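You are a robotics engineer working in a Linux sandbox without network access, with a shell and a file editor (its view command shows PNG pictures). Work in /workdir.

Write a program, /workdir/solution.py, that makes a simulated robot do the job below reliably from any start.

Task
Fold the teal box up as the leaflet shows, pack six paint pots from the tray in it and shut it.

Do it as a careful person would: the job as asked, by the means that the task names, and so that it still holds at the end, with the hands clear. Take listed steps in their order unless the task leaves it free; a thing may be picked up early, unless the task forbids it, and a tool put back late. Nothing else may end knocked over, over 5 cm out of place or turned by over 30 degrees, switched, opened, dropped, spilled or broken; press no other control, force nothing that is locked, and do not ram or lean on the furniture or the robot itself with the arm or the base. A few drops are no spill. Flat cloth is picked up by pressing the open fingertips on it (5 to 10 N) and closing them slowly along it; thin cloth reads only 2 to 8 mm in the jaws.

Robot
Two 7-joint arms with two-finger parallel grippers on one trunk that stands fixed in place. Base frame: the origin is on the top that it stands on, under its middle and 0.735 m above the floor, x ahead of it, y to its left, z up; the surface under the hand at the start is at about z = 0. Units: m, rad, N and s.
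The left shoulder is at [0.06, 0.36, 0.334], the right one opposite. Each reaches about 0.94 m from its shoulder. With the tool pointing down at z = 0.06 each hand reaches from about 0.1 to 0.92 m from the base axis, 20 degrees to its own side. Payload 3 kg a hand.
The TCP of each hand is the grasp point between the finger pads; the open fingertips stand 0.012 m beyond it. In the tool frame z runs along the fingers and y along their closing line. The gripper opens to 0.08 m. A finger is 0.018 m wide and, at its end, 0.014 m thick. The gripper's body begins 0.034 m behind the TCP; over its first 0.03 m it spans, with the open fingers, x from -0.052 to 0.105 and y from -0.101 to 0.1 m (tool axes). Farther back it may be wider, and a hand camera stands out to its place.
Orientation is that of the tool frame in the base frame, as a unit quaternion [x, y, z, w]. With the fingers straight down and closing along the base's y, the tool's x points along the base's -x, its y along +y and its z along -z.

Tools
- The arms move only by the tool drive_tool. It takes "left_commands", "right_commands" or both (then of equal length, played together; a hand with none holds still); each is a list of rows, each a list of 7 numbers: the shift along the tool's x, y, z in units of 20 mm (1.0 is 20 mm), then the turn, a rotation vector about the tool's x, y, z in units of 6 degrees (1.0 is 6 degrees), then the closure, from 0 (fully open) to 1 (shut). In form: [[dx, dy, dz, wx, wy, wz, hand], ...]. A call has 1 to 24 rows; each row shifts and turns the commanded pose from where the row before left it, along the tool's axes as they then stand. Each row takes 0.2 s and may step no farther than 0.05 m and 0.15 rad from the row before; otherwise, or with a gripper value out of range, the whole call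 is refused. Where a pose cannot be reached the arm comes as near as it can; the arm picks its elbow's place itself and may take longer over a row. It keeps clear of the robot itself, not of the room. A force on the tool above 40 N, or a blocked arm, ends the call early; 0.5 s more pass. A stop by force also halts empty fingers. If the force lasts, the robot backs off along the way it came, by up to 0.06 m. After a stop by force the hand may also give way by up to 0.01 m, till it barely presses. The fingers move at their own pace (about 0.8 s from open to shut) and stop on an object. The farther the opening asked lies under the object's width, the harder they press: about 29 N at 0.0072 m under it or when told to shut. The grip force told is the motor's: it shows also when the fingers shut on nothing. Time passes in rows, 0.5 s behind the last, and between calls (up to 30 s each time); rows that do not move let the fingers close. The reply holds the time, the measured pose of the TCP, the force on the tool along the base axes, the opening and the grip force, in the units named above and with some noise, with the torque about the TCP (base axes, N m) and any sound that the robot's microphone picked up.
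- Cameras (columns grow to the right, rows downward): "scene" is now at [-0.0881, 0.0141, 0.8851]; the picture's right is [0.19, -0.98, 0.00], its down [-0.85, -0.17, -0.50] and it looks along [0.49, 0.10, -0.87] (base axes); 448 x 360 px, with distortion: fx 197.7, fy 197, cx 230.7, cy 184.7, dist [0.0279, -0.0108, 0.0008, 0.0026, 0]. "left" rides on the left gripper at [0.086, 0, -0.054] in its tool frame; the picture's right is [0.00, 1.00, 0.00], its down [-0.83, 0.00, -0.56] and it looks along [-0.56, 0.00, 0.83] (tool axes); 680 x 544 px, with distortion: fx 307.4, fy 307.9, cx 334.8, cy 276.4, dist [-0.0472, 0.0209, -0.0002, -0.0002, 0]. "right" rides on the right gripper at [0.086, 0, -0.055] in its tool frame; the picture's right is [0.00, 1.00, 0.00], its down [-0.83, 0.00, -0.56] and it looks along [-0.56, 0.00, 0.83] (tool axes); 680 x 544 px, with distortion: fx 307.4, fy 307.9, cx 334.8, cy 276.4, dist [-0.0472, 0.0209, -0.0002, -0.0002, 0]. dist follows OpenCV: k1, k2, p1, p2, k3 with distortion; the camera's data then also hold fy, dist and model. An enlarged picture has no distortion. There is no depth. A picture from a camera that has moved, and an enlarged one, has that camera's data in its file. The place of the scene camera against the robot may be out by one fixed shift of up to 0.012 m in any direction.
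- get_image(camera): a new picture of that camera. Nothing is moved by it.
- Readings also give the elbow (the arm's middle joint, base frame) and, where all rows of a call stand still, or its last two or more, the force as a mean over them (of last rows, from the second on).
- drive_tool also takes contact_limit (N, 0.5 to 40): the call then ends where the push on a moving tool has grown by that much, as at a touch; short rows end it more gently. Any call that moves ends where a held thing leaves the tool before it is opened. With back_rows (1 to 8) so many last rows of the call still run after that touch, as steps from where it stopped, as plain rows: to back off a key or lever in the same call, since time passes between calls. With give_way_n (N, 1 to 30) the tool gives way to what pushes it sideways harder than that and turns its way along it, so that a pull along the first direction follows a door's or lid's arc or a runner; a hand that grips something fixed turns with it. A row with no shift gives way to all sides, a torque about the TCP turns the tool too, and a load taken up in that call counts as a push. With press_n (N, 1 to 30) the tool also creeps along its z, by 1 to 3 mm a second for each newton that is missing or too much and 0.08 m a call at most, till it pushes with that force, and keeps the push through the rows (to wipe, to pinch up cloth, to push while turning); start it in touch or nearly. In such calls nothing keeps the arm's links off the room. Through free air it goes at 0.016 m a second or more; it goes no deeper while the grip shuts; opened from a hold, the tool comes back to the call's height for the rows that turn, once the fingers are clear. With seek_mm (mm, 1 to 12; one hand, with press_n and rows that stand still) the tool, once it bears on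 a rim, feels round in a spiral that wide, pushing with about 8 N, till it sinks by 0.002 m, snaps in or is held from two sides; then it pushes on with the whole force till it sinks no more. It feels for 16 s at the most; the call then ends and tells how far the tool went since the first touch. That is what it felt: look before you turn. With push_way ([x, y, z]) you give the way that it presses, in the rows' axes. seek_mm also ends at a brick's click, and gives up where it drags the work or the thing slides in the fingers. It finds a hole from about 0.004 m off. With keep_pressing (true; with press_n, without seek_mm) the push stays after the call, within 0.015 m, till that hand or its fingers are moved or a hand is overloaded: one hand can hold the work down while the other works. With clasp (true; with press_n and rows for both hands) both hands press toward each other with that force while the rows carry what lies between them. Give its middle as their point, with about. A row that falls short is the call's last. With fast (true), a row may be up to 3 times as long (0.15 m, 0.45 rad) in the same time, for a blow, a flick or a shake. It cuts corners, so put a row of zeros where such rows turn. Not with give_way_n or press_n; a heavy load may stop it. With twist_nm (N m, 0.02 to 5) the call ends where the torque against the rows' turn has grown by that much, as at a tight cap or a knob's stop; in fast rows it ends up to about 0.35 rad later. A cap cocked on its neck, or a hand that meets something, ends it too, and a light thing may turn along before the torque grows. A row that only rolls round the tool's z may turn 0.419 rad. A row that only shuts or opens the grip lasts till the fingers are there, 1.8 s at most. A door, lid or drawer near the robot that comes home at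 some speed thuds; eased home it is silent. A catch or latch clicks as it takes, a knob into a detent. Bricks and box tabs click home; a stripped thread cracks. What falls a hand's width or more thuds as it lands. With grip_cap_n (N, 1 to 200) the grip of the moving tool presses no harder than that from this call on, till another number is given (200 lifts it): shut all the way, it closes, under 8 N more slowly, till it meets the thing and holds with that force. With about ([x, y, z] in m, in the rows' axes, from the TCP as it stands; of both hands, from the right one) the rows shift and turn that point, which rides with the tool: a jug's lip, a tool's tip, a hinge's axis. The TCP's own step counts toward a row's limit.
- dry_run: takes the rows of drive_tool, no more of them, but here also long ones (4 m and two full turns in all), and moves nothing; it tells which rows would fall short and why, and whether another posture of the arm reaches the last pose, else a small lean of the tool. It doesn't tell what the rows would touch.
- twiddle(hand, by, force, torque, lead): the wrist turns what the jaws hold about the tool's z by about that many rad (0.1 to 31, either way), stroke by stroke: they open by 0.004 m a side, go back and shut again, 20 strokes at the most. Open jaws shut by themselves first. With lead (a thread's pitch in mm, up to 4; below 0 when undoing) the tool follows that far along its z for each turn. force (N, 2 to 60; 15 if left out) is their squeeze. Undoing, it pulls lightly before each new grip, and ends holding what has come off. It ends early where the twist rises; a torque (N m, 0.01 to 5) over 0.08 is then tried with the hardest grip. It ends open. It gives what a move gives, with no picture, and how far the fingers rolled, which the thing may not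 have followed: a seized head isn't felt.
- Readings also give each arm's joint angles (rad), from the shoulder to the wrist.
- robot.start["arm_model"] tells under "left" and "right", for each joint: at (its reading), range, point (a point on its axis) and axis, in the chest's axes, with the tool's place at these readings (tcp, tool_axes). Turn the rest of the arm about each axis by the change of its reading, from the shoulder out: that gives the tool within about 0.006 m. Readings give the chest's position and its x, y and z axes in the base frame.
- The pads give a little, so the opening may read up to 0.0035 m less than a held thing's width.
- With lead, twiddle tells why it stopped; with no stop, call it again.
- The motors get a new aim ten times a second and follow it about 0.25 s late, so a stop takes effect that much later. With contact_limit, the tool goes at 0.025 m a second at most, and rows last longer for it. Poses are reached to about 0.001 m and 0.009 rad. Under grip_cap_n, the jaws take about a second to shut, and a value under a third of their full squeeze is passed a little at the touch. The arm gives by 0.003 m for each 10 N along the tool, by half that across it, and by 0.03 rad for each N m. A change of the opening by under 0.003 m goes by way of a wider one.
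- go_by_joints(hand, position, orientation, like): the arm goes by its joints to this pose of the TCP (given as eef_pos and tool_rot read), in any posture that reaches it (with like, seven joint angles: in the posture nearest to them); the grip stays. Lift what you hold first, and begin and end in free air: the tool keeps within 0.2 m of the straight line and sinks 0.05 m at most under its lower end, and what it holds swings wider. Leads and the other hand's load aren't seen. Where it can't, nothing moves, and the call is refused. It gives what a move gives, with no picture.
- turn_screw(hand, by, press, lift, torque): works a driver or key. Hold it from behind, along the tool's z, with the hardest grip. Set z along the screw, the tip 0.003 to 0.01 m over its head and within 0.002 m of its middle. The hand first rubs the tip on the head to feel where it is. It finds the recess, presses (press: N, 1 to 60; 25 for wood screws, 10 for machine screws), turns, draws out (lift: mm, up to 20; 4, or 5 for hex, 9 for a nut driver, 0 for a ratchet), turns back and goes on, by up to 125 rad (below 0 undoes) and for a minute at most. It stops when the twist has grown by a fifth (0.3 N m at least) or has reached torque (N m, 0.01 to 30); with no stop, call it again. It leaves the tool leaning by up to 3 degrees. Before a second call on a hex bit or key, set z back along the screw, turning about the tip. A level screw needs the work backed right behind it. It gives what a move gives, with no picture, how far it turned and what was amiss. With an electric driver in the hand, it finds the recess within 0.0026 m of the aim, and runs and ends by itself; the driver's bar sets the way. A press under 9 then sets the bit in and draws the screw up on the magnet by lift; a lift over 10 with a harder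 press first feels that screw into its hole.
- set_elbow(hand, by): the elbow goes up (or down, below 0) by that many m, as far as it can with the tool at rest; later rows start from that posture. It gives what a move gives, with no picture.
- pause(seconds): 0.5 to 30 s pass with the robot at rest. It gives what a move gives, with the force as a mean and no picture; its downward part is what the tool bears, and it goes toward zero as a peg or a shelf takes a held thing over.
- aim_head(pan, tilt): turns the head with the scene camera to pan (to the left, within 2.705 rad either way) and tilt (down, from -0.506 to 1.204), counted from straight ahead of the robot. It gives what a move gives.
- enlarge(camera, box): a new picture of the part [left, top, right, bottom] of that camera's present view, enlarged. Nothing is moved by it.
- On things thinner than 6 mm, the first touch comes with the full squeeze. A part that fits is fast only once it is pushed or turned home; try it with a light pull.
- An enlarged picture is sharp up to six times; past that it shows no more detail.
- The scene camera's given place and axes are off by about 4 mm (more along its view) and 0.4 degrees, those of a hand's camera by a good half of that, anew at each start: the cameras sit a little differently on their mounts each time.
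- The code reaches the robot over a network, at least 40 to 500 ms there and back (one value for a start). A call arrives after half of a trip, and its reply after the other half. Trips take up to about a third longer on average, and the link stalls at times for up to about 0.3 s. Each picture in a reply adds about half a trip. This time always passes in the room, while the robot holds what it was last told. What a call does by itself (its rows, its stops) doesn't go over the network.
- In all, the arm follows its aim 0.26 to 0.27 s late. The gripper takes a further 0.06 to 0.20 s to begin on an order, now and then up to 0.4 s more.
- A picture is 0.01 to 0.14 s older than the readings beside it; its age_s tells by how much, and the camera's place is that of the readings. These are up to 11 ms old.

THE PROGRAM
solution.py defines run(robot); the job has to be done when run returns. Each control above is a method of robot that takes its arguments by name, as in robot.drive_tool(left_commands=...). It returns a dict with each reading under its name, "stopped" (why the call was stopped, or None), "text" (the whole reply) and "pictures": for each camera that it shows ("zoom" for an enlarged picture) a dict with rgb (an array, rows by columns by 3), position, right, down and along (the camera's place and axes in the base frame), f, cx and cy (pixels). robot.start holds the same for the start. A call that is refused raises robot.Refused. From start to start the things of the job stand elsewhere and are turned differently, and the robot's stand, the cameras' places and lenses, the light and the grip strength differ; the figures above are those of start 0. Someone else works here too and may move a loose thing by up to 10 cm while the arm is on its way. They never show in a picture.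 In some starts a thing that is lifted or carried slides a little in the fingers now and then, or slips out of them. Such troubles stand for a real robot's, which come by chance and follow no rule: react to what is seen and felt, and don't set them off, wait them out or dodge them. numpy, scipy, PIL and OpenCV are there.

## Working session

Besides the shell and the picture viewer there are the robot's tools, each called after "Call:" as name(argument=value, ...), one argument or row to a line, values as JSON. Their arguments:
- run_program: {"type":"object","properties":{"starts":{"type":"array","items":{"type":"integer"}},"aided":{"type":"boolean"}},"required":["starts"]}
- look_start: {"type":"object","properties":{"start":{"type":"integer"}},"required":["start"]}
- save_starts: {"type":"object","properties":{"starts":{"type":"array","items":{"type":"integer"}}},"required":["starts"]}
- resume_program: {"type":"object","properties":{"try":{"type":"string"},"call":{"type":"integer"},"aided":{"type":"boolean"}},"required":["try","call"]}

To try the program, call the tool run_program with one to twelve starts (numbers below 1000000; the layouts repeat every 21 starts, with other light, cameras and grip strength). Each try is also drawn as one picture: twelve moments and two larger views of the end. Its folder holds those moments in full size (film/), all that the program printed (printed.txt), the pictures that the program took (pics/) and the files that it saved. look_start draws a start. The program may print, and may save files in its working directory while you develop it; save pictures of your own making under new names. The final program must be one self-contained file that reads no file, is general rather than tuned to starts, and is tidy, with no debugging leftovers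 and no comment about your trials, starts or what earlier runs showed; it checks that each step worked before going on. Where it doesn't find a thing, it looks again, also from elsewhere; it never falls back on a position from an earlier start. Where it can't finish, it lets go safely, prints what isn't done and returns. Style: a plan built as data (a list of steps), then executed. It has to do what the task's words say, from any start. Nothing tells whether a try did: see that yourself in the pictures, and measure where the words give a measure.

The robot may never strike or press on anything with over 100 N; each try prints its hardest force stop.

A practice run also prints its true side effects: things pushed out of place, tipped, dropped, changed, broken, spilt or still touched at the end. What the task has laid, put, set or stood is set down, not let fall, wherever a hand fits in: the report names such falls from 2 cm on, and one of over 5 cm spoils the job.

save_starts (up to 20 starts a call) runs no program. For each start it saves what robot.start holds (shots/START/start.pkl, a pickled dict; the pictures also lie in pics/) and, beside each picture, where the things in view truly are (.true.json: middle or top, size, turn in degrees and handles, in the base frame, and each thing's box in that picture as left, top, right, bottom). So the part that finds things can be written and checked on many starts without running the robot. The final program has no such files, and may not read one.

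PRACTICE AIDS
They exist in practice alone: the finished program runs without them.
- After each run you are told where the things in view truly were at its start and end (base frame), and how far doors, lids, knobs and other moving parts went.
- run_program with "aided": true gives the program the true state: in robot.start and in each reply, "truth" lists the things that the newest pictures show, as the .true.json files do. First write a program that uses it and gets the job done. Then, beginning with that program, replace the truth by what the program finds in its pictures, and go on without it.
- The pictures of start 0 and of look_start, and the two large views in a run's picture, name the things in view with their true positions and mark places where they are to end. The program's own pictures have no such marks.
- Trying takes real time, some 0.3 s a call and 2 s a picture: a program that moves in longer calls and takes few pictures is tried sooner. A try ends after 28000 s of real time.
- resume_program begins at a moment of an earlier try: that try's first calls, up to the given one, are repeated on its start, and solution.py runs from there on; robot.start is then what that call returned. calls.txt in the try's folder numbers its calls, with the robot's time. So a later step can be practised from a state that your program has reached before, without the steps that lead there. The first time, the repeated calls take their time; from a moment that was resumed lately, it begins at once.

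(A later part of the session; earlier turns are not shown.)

Call:
run_program(
  starts=[21,22,23,26,27,8,33,34,35,37],
  aided=true,
)

```text
start 21: the program ran to its end; ended at 533 s after 325 calls; force stops 1, the hardest at 40 N; side effects: paint box front is still touched; paint box inner is still touched; picture: runs/067_start21/film.png
truly, at the start (base frame, m): teal box middle [0.14, 0.191, 0.002], turned -61.0 degrees; paint pot middle [0.276, -0.192, 0.018], turned -148.0 degrees; teal box inside top [0.142, 0.192, 0.003], turned -61.0 degrees; paint pot middle [0.221, -0.232, 0.018], turned -134.0 degrees; paint pot middle [0.18, -0.175, 0.018], turned -162.0 degrees; paint pot middle [0.195, -0.079, 0.018], turned -164.0 degrees; paint pot middle [0.139, -0.119, 0.018], turned -150.0 degrees; paint pot middle [0.236, -0.136, 0.018], turned -136.0 degrees; box leaflet middle [0.599, 0.201, 0.133], turned -91.0 degrees; folded blue t-shirt middle [0.326, -0.517, 0.031], turned -89.0 degrees; folded green t-shirt middle [0.329, -0.513, 0.01], turned -91.0 degrees; tray middle [0.208, -0.155, 0.005], turned -144.0 degrees; teal box right lid wing middle [0.365, 0.201, 0.002], turned to 0.0 degrees (shut 90.0, open 0.0); teal box lid flap middle [0.396, 0.331, 0.002], turned to 0.0 degrees (shut 90.0, open 0.0); teal box right back ear middle [0.282, 0.144, 0.002], turned to 0.0 degrees (shut 90.0, open 0.0); teal box lid middle [0.315, 0.286, 0.002], turned to 0.0 degrees (shut 90.0, open 0.0)
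truly, at the end (base frame, m): teal box middle [0.377, -0.545, 0.264], turned 178.0 degrees; paint pot middle [0.276, -0.192, 0.018], turned -148.0 degrees; teal box inside top [0.376, -0.547, 0.265], turned 178.0 degrees; paint pot middle [0.221, -0.232, 0.018], turned -134.0 degrees; paint pot middle [0.18, -0.175, 0.018], turned -162.0 degrees; paint pot middle [0.195, -0.079, 0.018], turned -164.0 degrees; paint pot middle [0.139, -0.119, 0.018], turned -150.0 degrees; paint pot middle [0.236, -0.136, 0.018], turned -136.0 degrees; teal box inner wall middle [0.368, -0.486, 0.305], turned to 113.8 degrees (shut 90.0, open 0.0); teal box front wall middle [0.368, -0.475, 0.303], turned to 89.7 degrees (shut 90.0, open 0.0); teal box wall top middle [0.362, -0.483, 0.328], turned to 55.4 degrees (shut 90.0, open 0.0); teal box right front ear middle [0.314, -0.477, 0.289], turned to 89.6 degrees (shut 90.0, open 0.0); teal box left front ear middle [0.422, -0.48, 0.317], turned to 89.6 degrees (shut 90.0, open 0.0); teal box right side middle [0.288, -0.548, 0.267], turned to 87.6 degrees (shut 90.0, open 0.0); teal box left side middle [0.453, -0.552, 0.309], turned to 87.6 degrees (shut 90.0, open 0.0); teal box right back ear middle [0.316, -0.629, 0.258], turned to 71.8 degrees (shut 90.0, open 0.0)
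truly, parts that move: teal box right lid wing turns from 90 (shut) to 0 (open) degrees: 0 at the start, 0 to 0.3 on the way, 0.3 at the end; teal box lid flap turns from 90 (shut) to 0 (open) degrees: 0 at the start, 0 to 0.3 on the way, 0.3 at the end; teal box right back ear turns from 90 (shut) to 0 (open) degrees: 0 at the start, -3.9 to 142.5 on the way, 71.8 at the end; teal box lid turns from 90 (shut) to 0 (open) degrees: 0 at the start, -0.2 to 0.8 on the way, -0.1 at the end; teal box left lid wing turns from 90 (shut) to 0 (open) degrees: 0 at the start, 0 to 0.1 on the way, 0.1 at the end; teal box left back ear turns from 90 (shut) to 0 (open) degrees: 0 at the start, -1 to 142.7 on the way, 84.7 at the end; teal box back wall turns from 90 (shut) to 0 (open) degrees: -0 at the start, -2.7 to 1.7 on the way, -2.1 at the end; teal box right side turns from 90 (shut) to 0 (open) degrees: -0 at the start, -0 to 136.5 on the way, 87.6 at the end
Trying to roll the inner wall over the ears and click its tabs in: stopped in row 21 (right hand): the held thing left the tool; the commanded pose is now the measured one
Trying to roll the inner wall over the ears and click its tabs in: neither hand can move the box
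Trying to roll the inner wall over the ears and click its tabs in: neither hand can move the box

start 22: the program ran to its end; ended at 232 s after 161 calls; force stops 2, the hardest at 51 N; side effects: paint box is still touched; picture: runs/067_start22/film.png
truly, at the start (base frame, m): teal box middle [0.136, 0.187, 0.002], turned -62.0 degrees; paint pot middle [0.214, -0.182, 0.018], turned -1.0 degrees; teal box inside top [0.137, 0.188, 0.003], turned -62.0 degrees; paint pot middle [0.208, -0.112, 0.018], turned -13.0 degrees; paint pot middle [0.134, -0.048, 0.018], turned 1.0 degrees; paint pot middle [0.14, -0.118, 0.018], turned 13.0 degrees; paint pot middle [0.202, -0.042, 0.018], turned 15.0 degrees; paint pot middle [0.146, -0.188, 0.018], turned -15.0 degrees; box leaflet middle [0.539, 0.041, 0.133], turned -108.0 degrees; teal box right lid wing middle [0.361, 0.196, 0.002], turned to 0.0 degrees (shut 90.0, open 0.0); teal box lid flap middle [0.393, 0.325, 0.002], turned to 0.0 degrees (shut 90.0, open 0.0); teal box right back ear middle [0.277, 0.139, 0.002], turned to 0.0 degrees (shut 90.0, open 0.0); teal box lid middle [0.312, 0.281, 0.002], turned to 0.0 degrees (shut 90.0, open 0.0); teal box back wall middle [0.226, 0.235, 0.002], turned to -0.0 degrees (shut 90.0, open 0.0); teal box right side middle [0.188, 0.09, 0.002], turned to -0.0 degrees (shut 90.0, open 0.0)
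truly, at the end (base frame, m): teal box middle [0.248, 0.211, 0.002], turned -18.0 degrees; paint pot middle [0.214, -0.182, 0.018], turned -1.0 degrees; teal box inside top [0.249, 0.213, 0.003], turned -18.0 degrees; paint pot middle [0.208, -0.112, 0.018], turned -13.0 degrees; paint pot middle [0.134, -0.048, 0.018], turned 1.0 degrees; paint pot middle [0.14, -0.118, 0.018], turned 13.0 degrees; paint pot middle [0.202, -0.042, 0.018], turned 15.0 degrees; paint pot middle [0.146, -0.188, 0.018], turned -15.0 degrees; teal box right side middle [0.353, 0.178, 0.002], turned to 0.1 degrees (shut 90.0, open 0.0); teal box back wall middle [0.279, 0.309, 0.002], turned to 0.1 degrees (shut 90.0, open 0.0); teal box left front ear middle [0.113, 0.147, 0.002], turned to 0.1 degrees (shut 90.0, open 0.0); teal box left side middle [0.144, 0.245, 0.002], turned to 0.1 degrees (shut 90.0, open 0.0); teal box right back ear middle [0.383, 0.275, 0.002], turned to 0.1 degrees (shut 90.0, open 0.0); teal box front wall middle [0.217, 0.114, 0.002], turned to 0.0 degrees (shut 90.0, open 0.0); teal box right front ear middle [0.321, 0.081, 0.002], turned to 0.2 degrees (shut 90.0, open 0.0); teal box left back ear middle [0.175, 0.342, 0.002], turned to 0.1 degrees (shut 90.0, open 0.0)
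truly, parts that move: teal box right lid wing turns from 90 (shut) to 0 (open) degrees: 0 at the start, 0 to 0 on the way, 0 at the end; teal box lid flap turns from 90 (shut) to 0 (open) degrees: 0 at the start, 0 to 0 on the way, -0 at the end; teal box right back ear turns from 90 (shut) to 0 (open) degrees: 0 at the start, 0 to 0.1 on the way, 0.1 at the end; teal box lid turns from 90 (shut) to 0 (open) degrees: 0 at the start, -0.1 to 0 on the way, -0.1 at the end; teal box back wall turns from 90 (shut) to 0 (open) degrees: -0 at the start, -0.2 to 0.1 on the way, 0.1 at the end; teal box right side turns from 90 (shut) to 0 (open) degrees: -0 at the start, -0 to 0.1 on the way, 0.1 at the end; teal box left lid wing turns from 90 (shut) to 0 (open) degrees: 0 at the start, 0 to 0 on the way, 0 at the end; teal box left back ear turns from 90 (shut) to 0 (open) degrees: 0 at the start, 0 to 0.1 on the way, 0.1 at the end
Trying to bring the blank within reach of both hands: stopped (right hand): the force on the tool passed its limit at 51 N (the readings are from after the stop); the commanded pose is now the measured one
Trying to fold up the left side: the right hand fell short of its aim
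Trying to fold up the left side: the right hand fell short of its aim
Trying to fold up the left side: the right hand fell short of its aim

start 23: the program ran to its end; ended at 241 s after 160 calls; force stops 3, the hardest at 40 N; side effects: paint box is still touched; picture: runs/067_start23/film.png
truly, at the start (base frame, m): teal box middle [0.275, 0.22, 0.002], turned -21.0 degrees; paint pot middle [0.133, -0.172, 0.018], turned 76.0 degrees; teal box inside top [0.275, 0.221, 0.003], turned -21.0 degrees; paint pot middle [0.202, -0.184, 0.018], turned 88.0 degrees; paint pot middle [0.271, -0.197, 0.018], turned 60.0 degrees; paint pot middle [0.214, -0.117, 0.018], turned 62.0 degrees; paint pot middle [0.145, -0.105, 0.018], turned 90.0 degrees; paint pot middle [0.283, -0.13, 0.018], turned 74.0 degrees; box leaflet middle [0.554, 0.056, 0.133], turned -107.0 degrees; folded blue t-shirt middle [0.326, -0.467, 0.031], turned -89.0 degrees; folded green t-shirt middle [0.328, -0.463, 0.01], turned -91.0 degrees; teal box right side middle [0.377, 0.181, 0.002], turned to -0.0 degrees (shut 90.0, open 0.0); teal box right front ear middle [0.341, 0.085, 0.002], turned to -0.0 degrees (shut 90.0, open 0.0)
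truly, at the end (base frame, m): teal box middle [0.315, 0.277, 0.002], turned -2.0 degrees; paint pot middle [0.133, -0.172, 0.018], turned 76.0 degrees; teal box inside top [0.315, 0.279, 0.003], turned -2.0 degrees; paint pot middle [0.202, -0.184, 0.018], turned 88.0 degrees; paint pot middle [0.271, -0.197, 0.018], turned 60.0 degrees; paint pot middle [0.214, -0.117, 0.018], turned 62.0 degrees; paint pot middle [0.145, -0.105, 0.018], turned 90.0 degrees; paint pot middle [0.283, -0.13, 0.018], turned 74.0 degrees; teal box front wall middle [0.312, 0.175, 0.002], turned to 0.0 degrees (shut 90.0, open 0.0); teal box wall top middle [0.311, 0.146, 0.002], turned to -0.1 degrees (shut 90.0, open 0.0); teal box left front ear middle [0.22, 0.178, 0.026], turned to -1.1 degrees (shut 90.0, open 0.0); teal box inner wall middle [0.31, 0.118, 0.002], turned to 0.1 degrees (shut 90.0, open 0.0); teal box right back ear middle [0.428, 0.375, 0.002], turned to 0.2 degrees (shut 90.0, open 0.0); teal box right side middle [0.425, 0.273, 0.002], turned to 0.1 degrees (shut 90.0, open 0.0); teal box left side middle [0.223, 0.28, 0.026], turned to 71.8 degrees (shut 90.0, open 0.0); teal box right front ear middle [0.421, 0.171, 0.002], turned to 0.3 degrees (shut 90.0, open 0.0)
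truly, parts that move: teal box right side turns from 90 (shut) to 0 (open) degrees: -0 at the start, -0 to 0.1 on the way, 0.1 at the end; teal box right front ear turns from 90 (shut) to 0 (open) degrees: -0 at the start, -0 to 0.3 on the way, 0.3 at the end; teal box lid flap turns from 90 (shut) to 0 (open) degrees: 0 at the start, 0 to 0 on the way, 0 at the end; teal box lid turns from 90 (shut) to 0 (open) degrees: 0 at the start, -0.1 to 0 on the way, 0 at the end; teal box left lid wing turns from 90 (shut) to 0 (open) degrees: 0 at the start, 0 to 0.1 on the way, 0.1 at the end; teal box right lid wing turns from 90 (shut) to 0 (open) degrees: 0 at the start, 0 to 0 on the way, 0 at the end; teal box back wall turns from 90 (shut) to 0 (open) degrees: -0 at the start, -0 to 0.1 on the way, -0 at the end; teal box left back ear turns from 90 (shut) to 0 (open) degrees: 0 at the start, -2.8 to 0.1 on the way, -1.1 at the end
Trying to fold up the right side: stopped in row 4 (left hand): the force on the tool passed its limit at 40 N (the readings are from after the stop); the commanded pose is now the measured one
Trying to fold up the right side: stopped in row 3 (left hand): the force on the tool passed its limit at 40 N (the readings are from after the stop); the commanded pose is now the measured one
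Trying to fold up the right side: stopped in row 4 (left hand): the force on the tool passed its limit at 40 N (the readings are from after the stop); the commanded pose is now the measured one

start 26: the program ran to its end; ended at 789 s after 482 calls; force stops 6, the hardest at 46 N; side effects: paint box inner is still touched; paint box right back ear is still touched; paint box left back ear is still touched; picture: runs/067_start26/film.png
truly, at the start (base frame, m): teal box middle [0.141, 0.18, 0.002], turned -93.0 degrees; paint pot middle [0.105, -0.131, 0.018], turned -108.0 degrees; teal box inside top [0.143, 0.18, 0.003], turned -93.0 degrees; paint pot middle [0.255, -0.093, 0.018], turned -106.0 degrees; paint pot middle [0.173, -0.145, 0.018], turned -120.0 degrees; paint pot middle [0.242, -0.159, 0.018], turned -92.0 degrees; paint pot middle [0.118, -0.065, 0.018], turned -122.0 degrees; paint pot middle [0.187, -0.079, 0.018], turned -94.0 degrees; box leaflet middle [0.565, 0.191, 0.133], turned -77.0 degrees; teal box lid flap middle [0.432, 0.163, 0.002], turned to 0.0 degrees (shut 90.0, open 0.0); teal box lid middle [0.34, 0.168, 0.002], turned to 0.0 degrees (shut 90.0, open 0.0); teal box left lid wing middle [0.349, 0.267, 0.002], turned to 0.0 degrees (shut 90.0, open 0.0); teal box right lid wing middle [0.337, 0.069, 0.002], turned to 0.0 degrees (shut 90.0, open 0.0); folded blue t-shirt middle [0.275, -0.517, 0.031], turned -89.0 degrees; teal box back wall middle [0.243, 0.174, 0.002], turned to -0.0 degrees (shut 90.0, open 0.0); folded green t-shirt middle [0.278, -0.513, 0.01], turned -91.0 degrees
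truly, at the end (base frame, m): teal box middle [0.375, 0.042, 0.002], turned 29.0 degrees; paint pot middle [0.105, -0.131, 0.018], turned -108.0 degrees; teal box inside top [0.374, 0.043, 0.003], turned 29.0 degrees; paint pot middle [0.255, -0.093, 0.018], turned -106.0 degrees; paint pot middle [0.173, -0.145, 0.018], turned -120.0 degrees; paint pot middle [0.242, -0.159, 0.018], turned -92.0 degrees; paint pot middle [0.118, -0.065, 0.018], turned -122.0 degrees; paint pot middle [0.187, -0.079, 0.018], turned -94.0 degrees; teal box inner wall middle [0.418, -0.036, 0.049], turned to 60.6 degrees (shut 90.0, open 0.0); teal box back wall middle [0.326, 0.131, 0.002], turned to 0.0 degrees (shut 90.0, open 0.0); teal box front wall middle [0.421, -0.042, 0.019], turned to 41.8 degrees (shut 90.0, open 0.0); teal box wall top middle [0.43, -0.058, 0.039], turned to 62.9 degrees (shut 90.0, open 0.0); teal box right back ear middle [0.385, 0.142, 0.027], turned to 68.7 degrees (shut 90.0, open 0.0); teal box left back ear middle [0.284, 0.088, 0.027], turned to 67.1 degrees (shut 90.0, open 0.0); teal box right front ear middle [0.459, 0.002, 0.027], turned to 87.3 degrees (shut 90.0, open 0.0); teal box left front ear middle [0.363, -0.05, 0.027], turned to 87.2 degrees (shut 90.0, open 0.0)
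truly, parts that move: teal box lid flap turns from 90 (shut) to 0 (open) degrees: 0 at the start, 0 to 0.2 on the way, 0.2 at the end; teal box lid turns from 90 (shut) to 0 (open) degrees: 0 at the start, -0.1 to 1 on the way, -0.1 at the end; teal box left lid wing turns from 90 (shut) to 0 (open) degrees: 0 at the start, 0 to 0.5 on the way, 0.3 at the end; teal box right lid wing turns from 90 (shut) to 0 (open) degrees: 0 at the start, 0 to 0.3 on the way, 0.2 at the end; teal box back wall turns from 90 (shut) to 0 (open) degrees: -0 at the start, -0.4 to 3.8 on the way, 0 at the end; teal box left back ear turns from 90 (shut) to 0 (open) degrees: 0 at the start, -5.2 to 141.7 on the way, 67.1 at the end; teal box left side turns from 90 (shut) to 0 (open) degrees: -0 at the start, -0 to 137.2 on the way, 88.4 at the end; teal box right back ear turns from 90 (shut) to 0 (open) degrees: 0 at the start, -4.7 to 143 on the way, 68.7 at the end
Trying to roll the inner wall over the ears and click its tabs in: the tabs did not click into their slots
Trying to roll the inner wall over the ears and click its tabs in: stopped in row 15 (right hand): the force on the tool passed its limit at 46 N (the readings are from after the stop); the commanded pose is now the measured one
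Trying to roll the inner wall over the ears and click its tabs in: stopped in row 15 (right hand): the force on the tool passed its limit at 44 N (the readings are from after the stop); the commanded pose is now the measured one

start 27: the program ran to its end; ended at 1157 s after 745 calls; force stops 2, the hardest at 40 N; side effects: none; picture: runs/067_start27/film.png
truly, at the start (base frame, m): teal box middle [0.17, 0.205, 0.002], turned -100.0 degrees; paint pot middle [0.117, -0.133, 0.018], turned -63.0 degrees; teal box inside top [0.172, 0.205, 0.003], turned -100.0 degrees; paint pot middle [0.205, -0.175, 0.018], turned -61.0 degrees; paint pot middle [0.183, -0.11, 0.018], turned -75.0 degrees; paint pot middle [0.072, -0.219, 0.018], turned -77.0 degrees; paint pot middle [0.139, -0.197, 0.018], turned -89.0 degrees; paint pot middle [0.051, -0.155, 0.018], turned -91.0 degrees; box leaflet middle [0.603, 0.106, 0.133], turned -89.0 degrees; teal box lid flap middle [0.457, 0.155, 0.002], turned to 0.0 degrees (shut 90.0, open 0.0); folded blue t-shirt middle [0.326, -0.467, 0.031], turned -89.0 degrees; folded green t-shirt middle [0.328, -0.463, 0.01], turned -91.0 degrees; teal box right lid wing middle [0.352, 0.073, 0.002], turned to 0.0 degrees (shut 90.0, open 0.0); teal box lid middle [0.366, 0.171, 0.002], turned to 0.0 degrees (shut 90.0, open 0.0); teal box left lid wing middle [0.386, 0.268, 0.002], turned to 0.0 degrees (shut 90.0, open 0.0); teal box right back ear middle [0.251, 0.08, 0.002], turned to 0.0 degrees (shut 90.0, open 0.0)
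truly, at the end (base frame, m): teal box middle [0.324, 0.036, 0.002], turned -2.0 degrees; folded blue t-shirt middle [0.326, -0.467, 0.031], turned -89.0 degrees; folded green t-shirt middle [0.328, -0.463, 0.01], turned -91.0 degrees
truly, parts that move: teal box lid flap turns from 90 (shut) to 0 (open) degrees: 0 at the start, 0 to 115.5 on the way, 87.3 at the end; teal box right lid wing turns from 90 (shut) to 0 (open) degrees: 0 at the start, 0 to 164.8 on the way, 88.4 at the end; teal box lid turns from 90 (shut) to 0 (open) degrees: 0 at the start, -0.6 to 92.4 on the way, 92.4 at the end; teal box left lid wing turns from 90 (shut) to 0 (open) degrees: 0 at the start, 0 to 167.4 on the way, 89.2 at the end; teal box right back ear turns from 90 (shut) to 0 (open) degrees: 0 at the start, -3.2 to 172 on the way, 93.2 at the end; teal box left back ear turns from 90 (shut) to 0 (open) degrees: 0 at the start, -0.9 to 172 on the way, 93.7 at the end; teal box left side turns from 90 (shut) to 0 (open) degrees: -0 at the start, -0 to 136.8 on the way, 89.5 at the end; teal box back wall turns from 90 (shut) to 0 (open) degrees: -0 at the start, -0.5 to 19.1 on the way, 19.1 at the end
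Trying to fold up the right wing: stopped in row 5 (right hand): the force on the tool passed its limit at 40 N (the readings are from after the stop); the commanded pose is now the measured one
Trying to crease the right back ear: stopped (left hand): the force on the tool passed its limit at 40 N (the readings are from after the stop); the commanded pose is now the measured one
Trying to pack pot 6: the pot is not where it was

start 8: the program ran to its end; ended at 1073 s after 704 calls; force stops 4, the hardest at 43 N; side effects: none; picture: runs/067_start8/film.png
truly, at the start (base frame, m): teal box middle [0.187, 0.181, 0.002], turned -119.0 degrees; paint pot middle [0.272, -0.084, 0.018], turned -82.0 degrees; teal box inside top [0.189, 0.18, 0.003], turned -119.0 degrees; paint pot middle [0.148, -0.18, 0.018], turned -84.0 degrees; paint pot middle [0.217, -0.165, 0.018], turned -96.0 degrees; paint pot middle [0.285, -0.151, 0.018], turned -68.0 degrees; paint pot middle [0.135, -0.113, 0.018], turned -98.0 degrees; paint pot middle [0.203, -0.099, 0.018], turned -70.0 degrees; box leaflet middle [0.633, 0.174, 0.133], turned -99.0 degrees; teal box left lid wing middle [0.412, 0.169, 0.002], turned to 0.0 degrees (shut 90.0, open 0.0); teal box lid flap middle [0.442, 0.04, 0.002], turned to 0.0 degrees (shut 90.0, open 0.0); teal box lid middle [0.361, 0.084, 0.002], turned to 0.0 degrees (shut 90.0, open 0.0); teal box left back ear middle [0.329, 0.228, 0.002], turned to 0.0 degrees (shut 90.0, open 0.0); teal box back wall middle [0.277, 0.132, 0.002], turned to -0.0 degrees (shut 90.0, open 0.0); teal box right lid wing middle [0.316, -0.004, 0.002], turned to 0.0 degrees (shut 90.0, open 0.0); folded blue t-shirt middle [0.325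, -0.467, 0.031], turned -89.0 degrees
truly, at the end (base frame, m): teal box middle [0.371, 0.123, 0.002], turned -2.0 degrees; teal box inside top [0.371, 0.125, 0.003], turned -2.0 degrees; folded blue t-shirt middle [0.325, -0.467, 0.031], turned -89.0 degrees; folded green t-shirt middle [0.328, -0.463, 0.01], turned -91.0 degrees; teal box back wall middle [0.373, 0.201, 0.027], turned to 87.5 degrees (shut 90.0, open 0.0); teal box left back ear middle [0.317, 0.199, 0.027], turned to 89.5 degrees (shut 90.0, open 0.0); teal box lid middle [0.371, 0.131, 0.053], turned to 92.0 degrees (shut 90.0, open 0.0)
truly, parts that move: teal box left lid wing turns from 90 (shut) to 0 (open) degrees: 0 at the start, -0.1 to 166.4 on the way, 88.5 at the end; teal box lid flap turns from 90 (shut) to 0 (open) degrees: 0 at the start, 0 to 111.5 on the way, 87.6 at the end; teal box lid turns from 90 (shut) to 0 (open) degrees: 0 at the start, -0.6 to 92 on the way, 92 at the end; teal box left back ear turns from 90 (shut) to 0 (open) degrees: 0 at the start, -1.1 to 172 on the way, 89.5 at the end; teal box back wall turns from 90 (shut) to 0 (open) degrees: -0 at the start, -0.5 to 87.5 on the way, 87.5 at the end; teal box right lid wing turns from 90 (shut) to 0 (open) degrees: 0 at the start, 0 to 163.9 on the way, 87.8 at the end; teal box left side turns from 90 (shut) to 0 (open) degrees: -0 at the start, -0 to 136 on the way, 89.2 at the end; teal box left front ear turns from 90 (shut) to 0 (open) degrees: -0 at the start, -2.9 to 143 on the way, 89.6 at the end

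start 33: the program ran to its end; ended at 935 s after 484 calls; force stops 4, the hardest at 45 N; side effects: paint box inner is still touched; paint box right back ear is still touched; paint box left back ear is still touched; picture: runs/067_start33/film.png
truly, at the start (base frame, m): teal box middle [0.13, 0.184, 0.002], turned -83.0 degrees; paint pot middle [0.118, -0.056, 0.018], turned 170.0 degrees; teal box inside top [0.131, 0.184, 0.003], turned -83.0 degrees; paint pot middle [0.181, -0.131, 0.018], turned -176.0 degrees; paint pot middle [0.175, -0.201, 0.018], turned 172.0 degrees; paint pot middle [0.186, -0.061, 0.018], turned 156.0 degrees; paint pot middle [0.108, -0.196, 0.018], turned -174.0 degrees; paint pot middle [0.113, -0.126, 0.018], turned 158.0 degrees; box leaflet middle [0.593, 0.136, 0.133], turned -110.0 degrees; folded blue t-shirt middle [0.326, -0.467, 0.031], turned -89.0 degrees; folded green t-shirt middle [0.328, -0.463, 0.01], turned -91.0 degrees; teal box lid flap middle [0.419, 0.219, 0.002], turned to 0.0 degrees (shut 90.0, open 0.0); teal box right lid wing middle [0.343, 0.11, 0.002], turned to 0.0 degrees (shut 90.0, open 0.0); teal box lid middle [0.328, 0.208, 0.002], turned to 0.0 degrees (shut 90.0, open 0.0)
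truly, at the end (base frame, m): teal box middle [0.347, 0.18, 0.002], turned -5.0 degrees; paint pot middle [0.118, -0.056, 0.018], turned 170.0 degrees; teal box inside top [0.347, 0.181, 0.003], turned -5.0 degrees; paint pot middle [0.181, -0.131, 0.018], turned -176.0 degrees; paint pot middle [0.175, -0.201, 0.018], turned 172.0 degrees; paint pot middle [0.186, -0.061, 0.018], turned 156.0 degrees; paint pot middle [0.108, -0.196, 0.018], turned -174.0 degrees; paint pot middle [0.113, -0.126, 0.018], turned 158.0 degrees; teal box inner wall middle [0.34, 0.095, 0.05], turned to 65.7 degrees (shut 90.0, open 0.0); teal box back wall middle [0.355, 0.282, 0.002], turned to 0.1 degrees (shut 90.0, open 0.0); teal box wall top middle [0.338, 0.07, 0.042], turned to 56.8 degrees (shut 90.0, open 0.0); teal box front wall middle [0.34, 0.086, 0.02], turned to 47.0 degrees (shut 90.0, open 0.0); teal box right front ear middle [0.395, 0.101, 0.026], turned to 88.3 degrees (shut 90.0, open 0.0); teal box right back ear middle [0.413, 0.262, 0.026], turned to 60.2 degrees (shut 90.0, open 0.0); teal box left back ear middle [0.296, 0.269, 0.027], turned to 65.5 degrees (shut 90.0, open 0.0); teal box left front ear middle [0.287, 0.112, 0.027], turned to 92.5 degrees (shut 90.0, open 0.0)
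truly, parts that move: teal box lid flap turns from 90 (shut) to 0 (open) degrees: 0 at the start, 0 to 0.3 on the way, 0.2 at the end; teal box right lid wing turns from 90 (shut) to 0 (open) degrees: 0 at the start, 0 to 0.3 on the way, 0.2 at the end; teal box lid turns from 90 (shut) to 0 (open) degrees: 0 at the start, -0.2 to 1.2 on the way, -0 at the end; teal box left lid wing turns from 90 (shut) to 0 (open) degrees: 0 at the start, 0 to 0.1 on the way, 0.1 at the end; teal box left back ear turns from 90 (shut) to 0 (open) degrees: 0 at the start, -1.2 to 142.3 on the way, 65.5 at the end; teal box left side turns from 90 (shut) to 0 (open) degrees: -0 at the start, -0 to 135.7 on the way, 86.9 at the end; teal box right back ear turns from 90 (shut) to 0 (open) degrees: 0 at the start, -2.1 to 142.7 on the way, 60.2 at the end; teal box back wall turns from 90 (shut) to 0 (open) degrees: -0 at the start, -0.9 to 8 on the way, 0.1 at the end
Trying to turn in the left back ear: the left hand fell short of its aim
Trying to roll the inner wall over the ears and click its tabs in: stopped in row 17 (right hand): the held thing left the tool; the commanded pose is now the measured one
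Trying to roll the inner wall over the ears and click its tabs in: the tabs did not click into their slots
Trying to roll the inner wall over the ears and click its tabs in: stopped in row 15 (right hand): the force on the tool passed its limit at 45 N (the readings are from after the stop); the commanded pose is now the measured one

start 34: the program ran to its end; ended at 702 s after 422 calls; force stops 3, the hardest at 46 N; side effects: paint box inner is still touched; paint box right back ear is still touched; paint box left back ear is still touched; picture: runs/067_start34/film.png
truly, at the start (base frame, m): teal box middle [0.054, 0.179, 0.002], turned -91.0 degrees; paint pot middle [0.248, -0.069, 0.018], turned 99.0 degrees; teal box inside top [0.056, 0.179, 0.003], turned -91.0 degrees; paint pot middle [0.181, -0.087, 0.018], turned 87.0 degrees; paint pot middle [0.132, -0.171, 0.018], turned 101.0 degrees; paint pot middle [0.199, -0.153, 0.018], turned 113.0 degrees; paint pot middle [0.113, -0.106, 0.018], turned 115.0 degrees; paint pot middle [0.267, -0.134, 0.018], turned 85.0 degrees; box leaflet middle [0.54, 0.057, 0.133], turned -97.0 degrees; teal box lid flap middle [0.346, 0.172, 0.002], turned to 0.0 degrees (shut 90.0, open 0.0); teal box lid middle [0.254, 0.174, 0.002], turned to 0.0 degrees (shut 90.0, open 0.0); teal box left lid wing middle [0.259, 0.273, 0.002], turned to 0.0 degrees (shut 90.0, open 0.0); folded blue t-shirt middle [0.275, -0.517, 0.031], turned -89.0 degrees; teal box right lid wing middle [0.255, 0.075, 0.002], turned to 0.0 degrees (shut 90.0, open 0.0); folded green t-shirt middle [0.278, -0.513, 0.01], turned -91.0 degrees
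truly, at the end (base frame, m): teal box middle [0.34, 0.193, 0.002], turned -5.0 degrees; paint pot middle [0.248, -0.069, 0.018], turned 99.0 degrees; teal box inside top [0.341, 0.195, 0.003], turned -5.0 degrees; paint pot middle [0.181, -0.087, 0.018], turned 87.0 degrees; paint pot middle [0.132, -0.171, 0.018], turned 101.0 degrees; paint pot middle [0.199, -0.153, 0.018], turned 113.0 degrees; paint pot middle [0.113, -0.106, 0.018], turned 115.0 degrees; paint pot middle [0.267, -0.134, 0.018], turned 85.0 degrees; teal box inner wall middle [0.333, 0.115, 0.052], turned to 51.4 degrees (shut 90.0, open 0.0); teal box wall top middle [0.331, 0.088, 0.045], turned to 67.7 degrees (shut 90.0, open 0.0); teal box front wall middle [0.332, 0.102, 0.022], turned to 53.0 degrees (shut 90.0, open 0.0); teal box back wall middle [0.349, 0.295, 0.002], turned to 0.1 degrees (shut 90.0, open 0.0); teal box right back ear middle [0.406, 0.275, 0.027], turned to 61.7 degrees (shut 90.0, open 0.0); teal box right front ear middle [0.388, 0.115, 0.026], turned to 88.3 degrees (shut 90.0, open 0.0); teal box left back ear middle [0.289, 0.285, 0.027], turned to 60.5 degrees (shut 90.0, open 0.0); teal box left front ear middle [0.28, 0.125, 0.027], turned to 89.3 degrees (shut 90.0, open 0.0)
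truly, parts that move: teal box lid flap turns from 90 (shut) to 0 (open) degrees: 0 at the start, 0 to 0.2 on the way, 0.1 at the end; teal box lid turns from 90 (shut) to 0 (open) degrees: 0 at the start, -0.1 to 1.6 on the way, -0.1 at the end; teal box left lid wing turns from 90 (shut) to 0 (open) degrees: 0 at the start, 0 to 0.1 on the way, 0.1 at the end; teal box right lid wing turns from 90 (shut) to 0 (open) degrees: 0 at the start, 0 to 0.2 on the way, 0.2 at the end; teal box left back ear turns from 90 (shut) to 0 (open) degrees: 0 at the start, -1.5 to 143.1 on the way, 60.5 at the end; teal box back wall turns from 90 (shut) to 0 (open) degrees: -0 at the start, -2.1 to 4 on the way, 0.1 at the end; teal box right back ear turns from 90 (shut) to 0 (open) degrees: 0 at the start, -5.5 to 143.8 on the way, 61.7 at the end; teal box right side turns from 90 (shut) to 0 (open) degrees: -0 at the start, -0 to 137.4 on the way, 89.1 at the end
Trying to roll the inner wall over the ears and click its tabs in: the tabs did not click into their slots
Trying to roll the inner wall over the ears and click its tabs in: stopped in row 15 (right hand): the force on the tool passed its limit at 46 N (the readings are from after the stop); the commanded pose is now the measured one
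Trying to roll the inner wall over the ears and click its tabs in: stopped in row 14 (right hand): the force on the tool passed its limit at 46 N (the readings are from after the stop); the commanded pose is now the measured one

start 35: the program ran to its end; ended at 585 s after 320 calls; force stops 1, the hardest at 40 N; side effects: none; picture: runs/067_start35/film.png
truly, at the start (base frame, m): teal box middle [0.185, 0.128, 0.002], turned -68.0 degrees; paint pot middle [0.113, -0.247, 0.018], turned -165.0 degrees; teal box inside top [0.187, 0.129, 0.003], turned -68.0 degrees; paint pot middle [0.169, -0.102, 0.018], turned 165.0 degrees; paint pot middle [0.181, -0.241, 0.018], turned -179.0 degrees; paint pot middle [0.101, -0.108, 0.018], turned 179.0 degrees; paint pot middle [0.107, -0.178, 0.018], turned 167.0 degrees; paint pot middle [0.175, -0.171, 0.018], turned -167.0 degrees; box leaflet middle [0.628, 0.021, 0.133], turned -98.0 degrees; teal box right lid wing middle [0.41, 0.113, 0.002], turned to 0.0 degrees (shut 90.0, open 0.0); teal box lid flap middle [0.455, 0.239, 0.002], turned to 0.0 degrees (shut 90.0, open 0.0); teal box right back ear middle [0.321, 0.065, 0.002], turned to 0.0 degrees (shut 90.0, open 0.0)
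truly, at the end (base frame, m): teal box middle [0.414, -0.412, 0.045], turned 12.0 degrees; paint pot middle [0.113, -0.247, 0.018], turned -165.0 degrees; teal box inside top [0.413, -0.41, 0.046], turned 12.0 degrees; paint pot middle [0.169, -0.102, 0.018], turned 165.0 degrees; paint pot middle [0.181, -0.241, 0.018], turned -179.0 degrees; paint pot middle [0.101, -0.108, 0.018], turned 179.0 degrees; paint pot middle [0.107, -0.178, 0.018], turned 167.0 degrees; paint pot middle [0.175, -0.171, 0.018], turned -167.0 degrees; teal box inner wall middle [0.429, -0.478, 0.129], turned to 68.5 degrees (shut 90.0, open 0.0); teal box wall top middle [0.434, -0.502, 0.12], turned to 31.5 degrees (shut 90.0, open 0.0); teal box left front ear middle [0.365, -0.491, 0.103], turned to 73.4 degrees (shut 90.0, open 0.0); teal box front wall middle [0.432, -0.493, 0.093], turned to 47.9 degrees (shut 90.0, open 0.0); teal box right front ear middle [0.492, -0.465, 0.101], turned to 73.0 degrees (shut 90.0, open 0.0); teal box left side middle [0.323, -0.423, 0.07], turned to 72.7 degrees (shut 90.0, open 0.0); folded blue t-shirt middle [0.326, -0.517, 0.031], turned -89.0 degrees; teal box left back ear middle [0.332, -0.339, 0.05], turned to 71.6 degrees (shut 90.0, open 0.0)
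truly, parts that move: teal box right lid wing turns from 90 (shut) to 0 (open) degrees: 0 at the start, 0 to 5.7 on the way, 1.6 at the end; teal box lid flap turns from 90 (shut) to 0 (open) degrees: 0 at the start, -7.2 to 4.5 on the way, 0.7 at the end; teal box right back ear turns from 90 (shut) to 0 (open) degrees: 0 at the start, -3.3 to 141.9 on the way, 87.7 at the end; teal box left lid wing turns from 90 (shut) to 0 (open) degrees: 0 at the start, 0 to 0.1 on the way, 0.1 at the end; teal box left back ear turns from 90 (shut) to 0 (open) degrees: 0 at the start, -2.7 to 141.7 on the way, 71.6 at the end; teal box lid turns from 90 (shut) to 0 (open) degrees: 0 at the start, -0.2 to 59 on the way, 49.9 at the end; teal box back wall turns from 90 (shut) to 0 (open) degrees: -0 at the start, -3.5 to 2.3 on the way, -2.4 at the end; teal box right side turns from 90 (shut) to 0 (open) degrees: -0 at the start, -0 to 136.2 on the way, 72.9 at the end
Trying to roll the inner wall over the ears and click its tabs in: stopped in row 21 (right hand): the held thing left the tool; the commanded pose is now the measured one
Trying to roll the inner wall over the ears and click its tabs in: the box is not where it was
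Trying to roll the inner wall over the ears and click its tabs in: the arms reach it nowhere

start 37: the program ran to its end; ended at 747 s after 439 calls; force stops 8, the hardest at 47 N; side effects: paint box inner is still touched; paint box right back ear is still touched; paint box left back ear is still touched; picture: runs/067_start37/film.png
truly, at the start (base frame, m): teal box middle [0.118, 0.202, 0.002], turned -80.0 degrees; paint pot middle [0.165, -0.07, 0.018], turned 35.0 degrees; teal box inside top [0.119, 0.202, 0.003], turned -80.0 degrees; paint pot middle [0.133, -0.008, 0.018], turned 23.0 degrees; paint pot middle [0.225, -0.038, 0.018], turned 9.0 degrees; paint pot middle [0.193, 0.024, 0.018], turned 37.0 degrees; paint pot middle [0.197, -0.132, 0.018], turned 7.0 degrees; paint pot middle [0.257, -0.1, 0.018], turned 21.0 degrees; box leaflet middle [0.624, 0.146, 0.133], turned -101.0 degrees; folded blue t-shirt middle [0.325, -0.367, 0.031], turned -89.0 degrees; teal box lid flap middle [0.405, 0.251, 0.002], turned to 0.0 degrees (shut 90.0, open 0.0); folded green t-shirt middle [0.328, -0.363, 0.01], turned -91.0 degrees; teal box right lid wing middle [0.334, 0.139, 0.002], turned to 0.0 degrees (shut 90.0, open 0.0); teal box lid middle [0.314, 0.236, 0.002], turned to 0.0 degrees (shut 90.0, open 0.0); teal box left lid wing middle [0.301, 0.334, 0.002], turned to 0.0 degrees (shut 90.0, open 0.0); tray middle [0.195, -0.054, 0.005], turned 27.0 degrees
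truly, at the end (base frame, m): teal box middle [0.361, 0.206, 0.002], turned -1.0 degrees; paint pot middle [0.165, -0.07, 0.018], turned 35.0 degrees; teal box inside top [0.361, 0.208, 0.003], turned -1.0 degrees; paint pot middle [0.133, -0.008, 0.018], turned 23.0 degrees; paint pot middle [0.225, -0.038, 0.018], turned 9.0 degrees; paint pot middle [0.193, 0.024, 0.018], turned 37.0 degrees; paint pot middle [0.197, -0.132, 0.018], turned 7.0 degrees; paint pot middle [0.257, -0.1, 0.018], turned 21.0 degrees; teal box inner wall middle [0.36, 0.116, 0.049], turned to 76.3 degrees (shut 90.0, open 0.0); teal box wall top middle [0.36, 0.092, 0.039], turned to 47.8 degrees (shut 90.0, open 0.0); teal box front wall middle [0.36, 0.111, 0.019], turned to 42.1 degrees (shut 90.0, open 0.0); teal box back wall middle [0.362, 0.309, 0.002], turned to 0.1 degrees (shut 90.0, open 0.0); teal box right front ear middle [0.415, 0.131, 0.027], turned to 87.0 degrees (shut 90.0, open 0.0); teal box right back ear middle [0.418, 0.287, 0.027], turned to 73.1 degrees (shut 90.0, open 0.0); teal box left back ear middle [0.305, 0.289, 0.027], turned to 71.3 degrees (shut 90.0, open 0.0); teal box left front ear middle [0.306, 0.132, 0.027], turned to 87.6 degrees (shut 90.0, open 0.0)
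truly, parts that move: teal box lid flap turns from 90 (shut) to 0 (open) degrees: 0 at the start, 0 to 0.2 on the way, 0.2 at the end; teal box right lid wing turns from 90 (shut) to 0 (open) degrees: 0 at the start, 0 to 0.3 on the way, 0.3 at the end; teal box lid turns from 90 (shut) to 0 (open) degrees: 0 at the start, -0.2 to 0.4 on the way, -0.1 at the end; teal box left lid wing turns from 90 (shut) to 0 (open) degrees: 0 at the start, 0 to 0.3 on the way, 0.2 at the end; teal box left back ear turns from 90 (shut) to 0 (open) degrees: 0 at the start, -1.3 to 142.4 on the way, 71.3 at the end; teal box back wall turns from 90 (shut) to 0 (open) degrees: -0 at the start, -0.5 to 2.3 on the way, 0.1 at the end; teal box left side turns from 90 (shut) to 0 (open) degrees: -0 at the start, -0 to 134.9 on the way, 91.3 at the end; teal box right back ear turns from 90 (shut) to 0 (open) degrees: 0 at the start, -4.7 to 142.2 on the way, 73.1 at the end
Trying to roll the inner wall over the ears and click its tabs in: the tabs did not click into their slots
Trying to roll the inner wall over the ears and click its tabs in: stopped in row 15 (right hand): the force on the tool passed its limit at 47 N (the readings are from after the stop); the commanded pose is now the measured one
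Trying to roll the inner wall over the ears and click its tabs in: stopped in row 15 (right hand): the force on the tool passed its limit at 47 N (the readings are from after the stop); the commanded pose is now the measured one
```

```bash
cd /workdir && ls && wc -l src/* dev/*.py
```

```text
dev
mocks
my
pics
runs
shots
solution.py
src
start0
    64 src/10_util.py
   146 src/20_arm.py
   197 src/30_box.py
   111 src/50_rig.py
   205 src/60_planner.py
   345 src/70_moves.py
   367 src/80_job.py
    31 src/90_plan.py
     1 dev/all.py
    20 dev/base.py
    40 dev/e1.py
    23 dev/e10.py
    27 dev/e2.py
    12 dev/e3.py
    29 dev/e4.py
    17 dev/e5.py
    17 dev/e6.py
    25 dev/e7.py
    32 dev/e8.py
    11 dev/e9.py
     9 dev/ed.py
    22 dev/env.py
     3 dev/full.py
   107 dev/harness.py
    21 dev/kin.py
    90 dev/lib1.py
    10 dev/mk.py
    59 dev/mock.py
    11 dev/mont.py
    13 dev/t1.py
    17 dev/t10.py
    12 dev/t11.py
     8 dev/t12.py
     9 dev/t13.py
    20 dev/t14.py
    18 dev/t15.py
    10 dev/t16.py
     3 dev/t17.py
    29 dev/t18.py
     8 dev/t19.py
    16 dev/t2.py
    23 dev/t3.py
    15 dev/t4.py
    24 dev/t5.py
    18 dev/t6.py
    13 dev/t7.py
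    12 dev/t8.py
    12 dev/t9.py
     6 dev/truthroom.py
    13 dev/vt.py
     3 dev/x.py
    10 dev/x_shut.py
  2364 total
```

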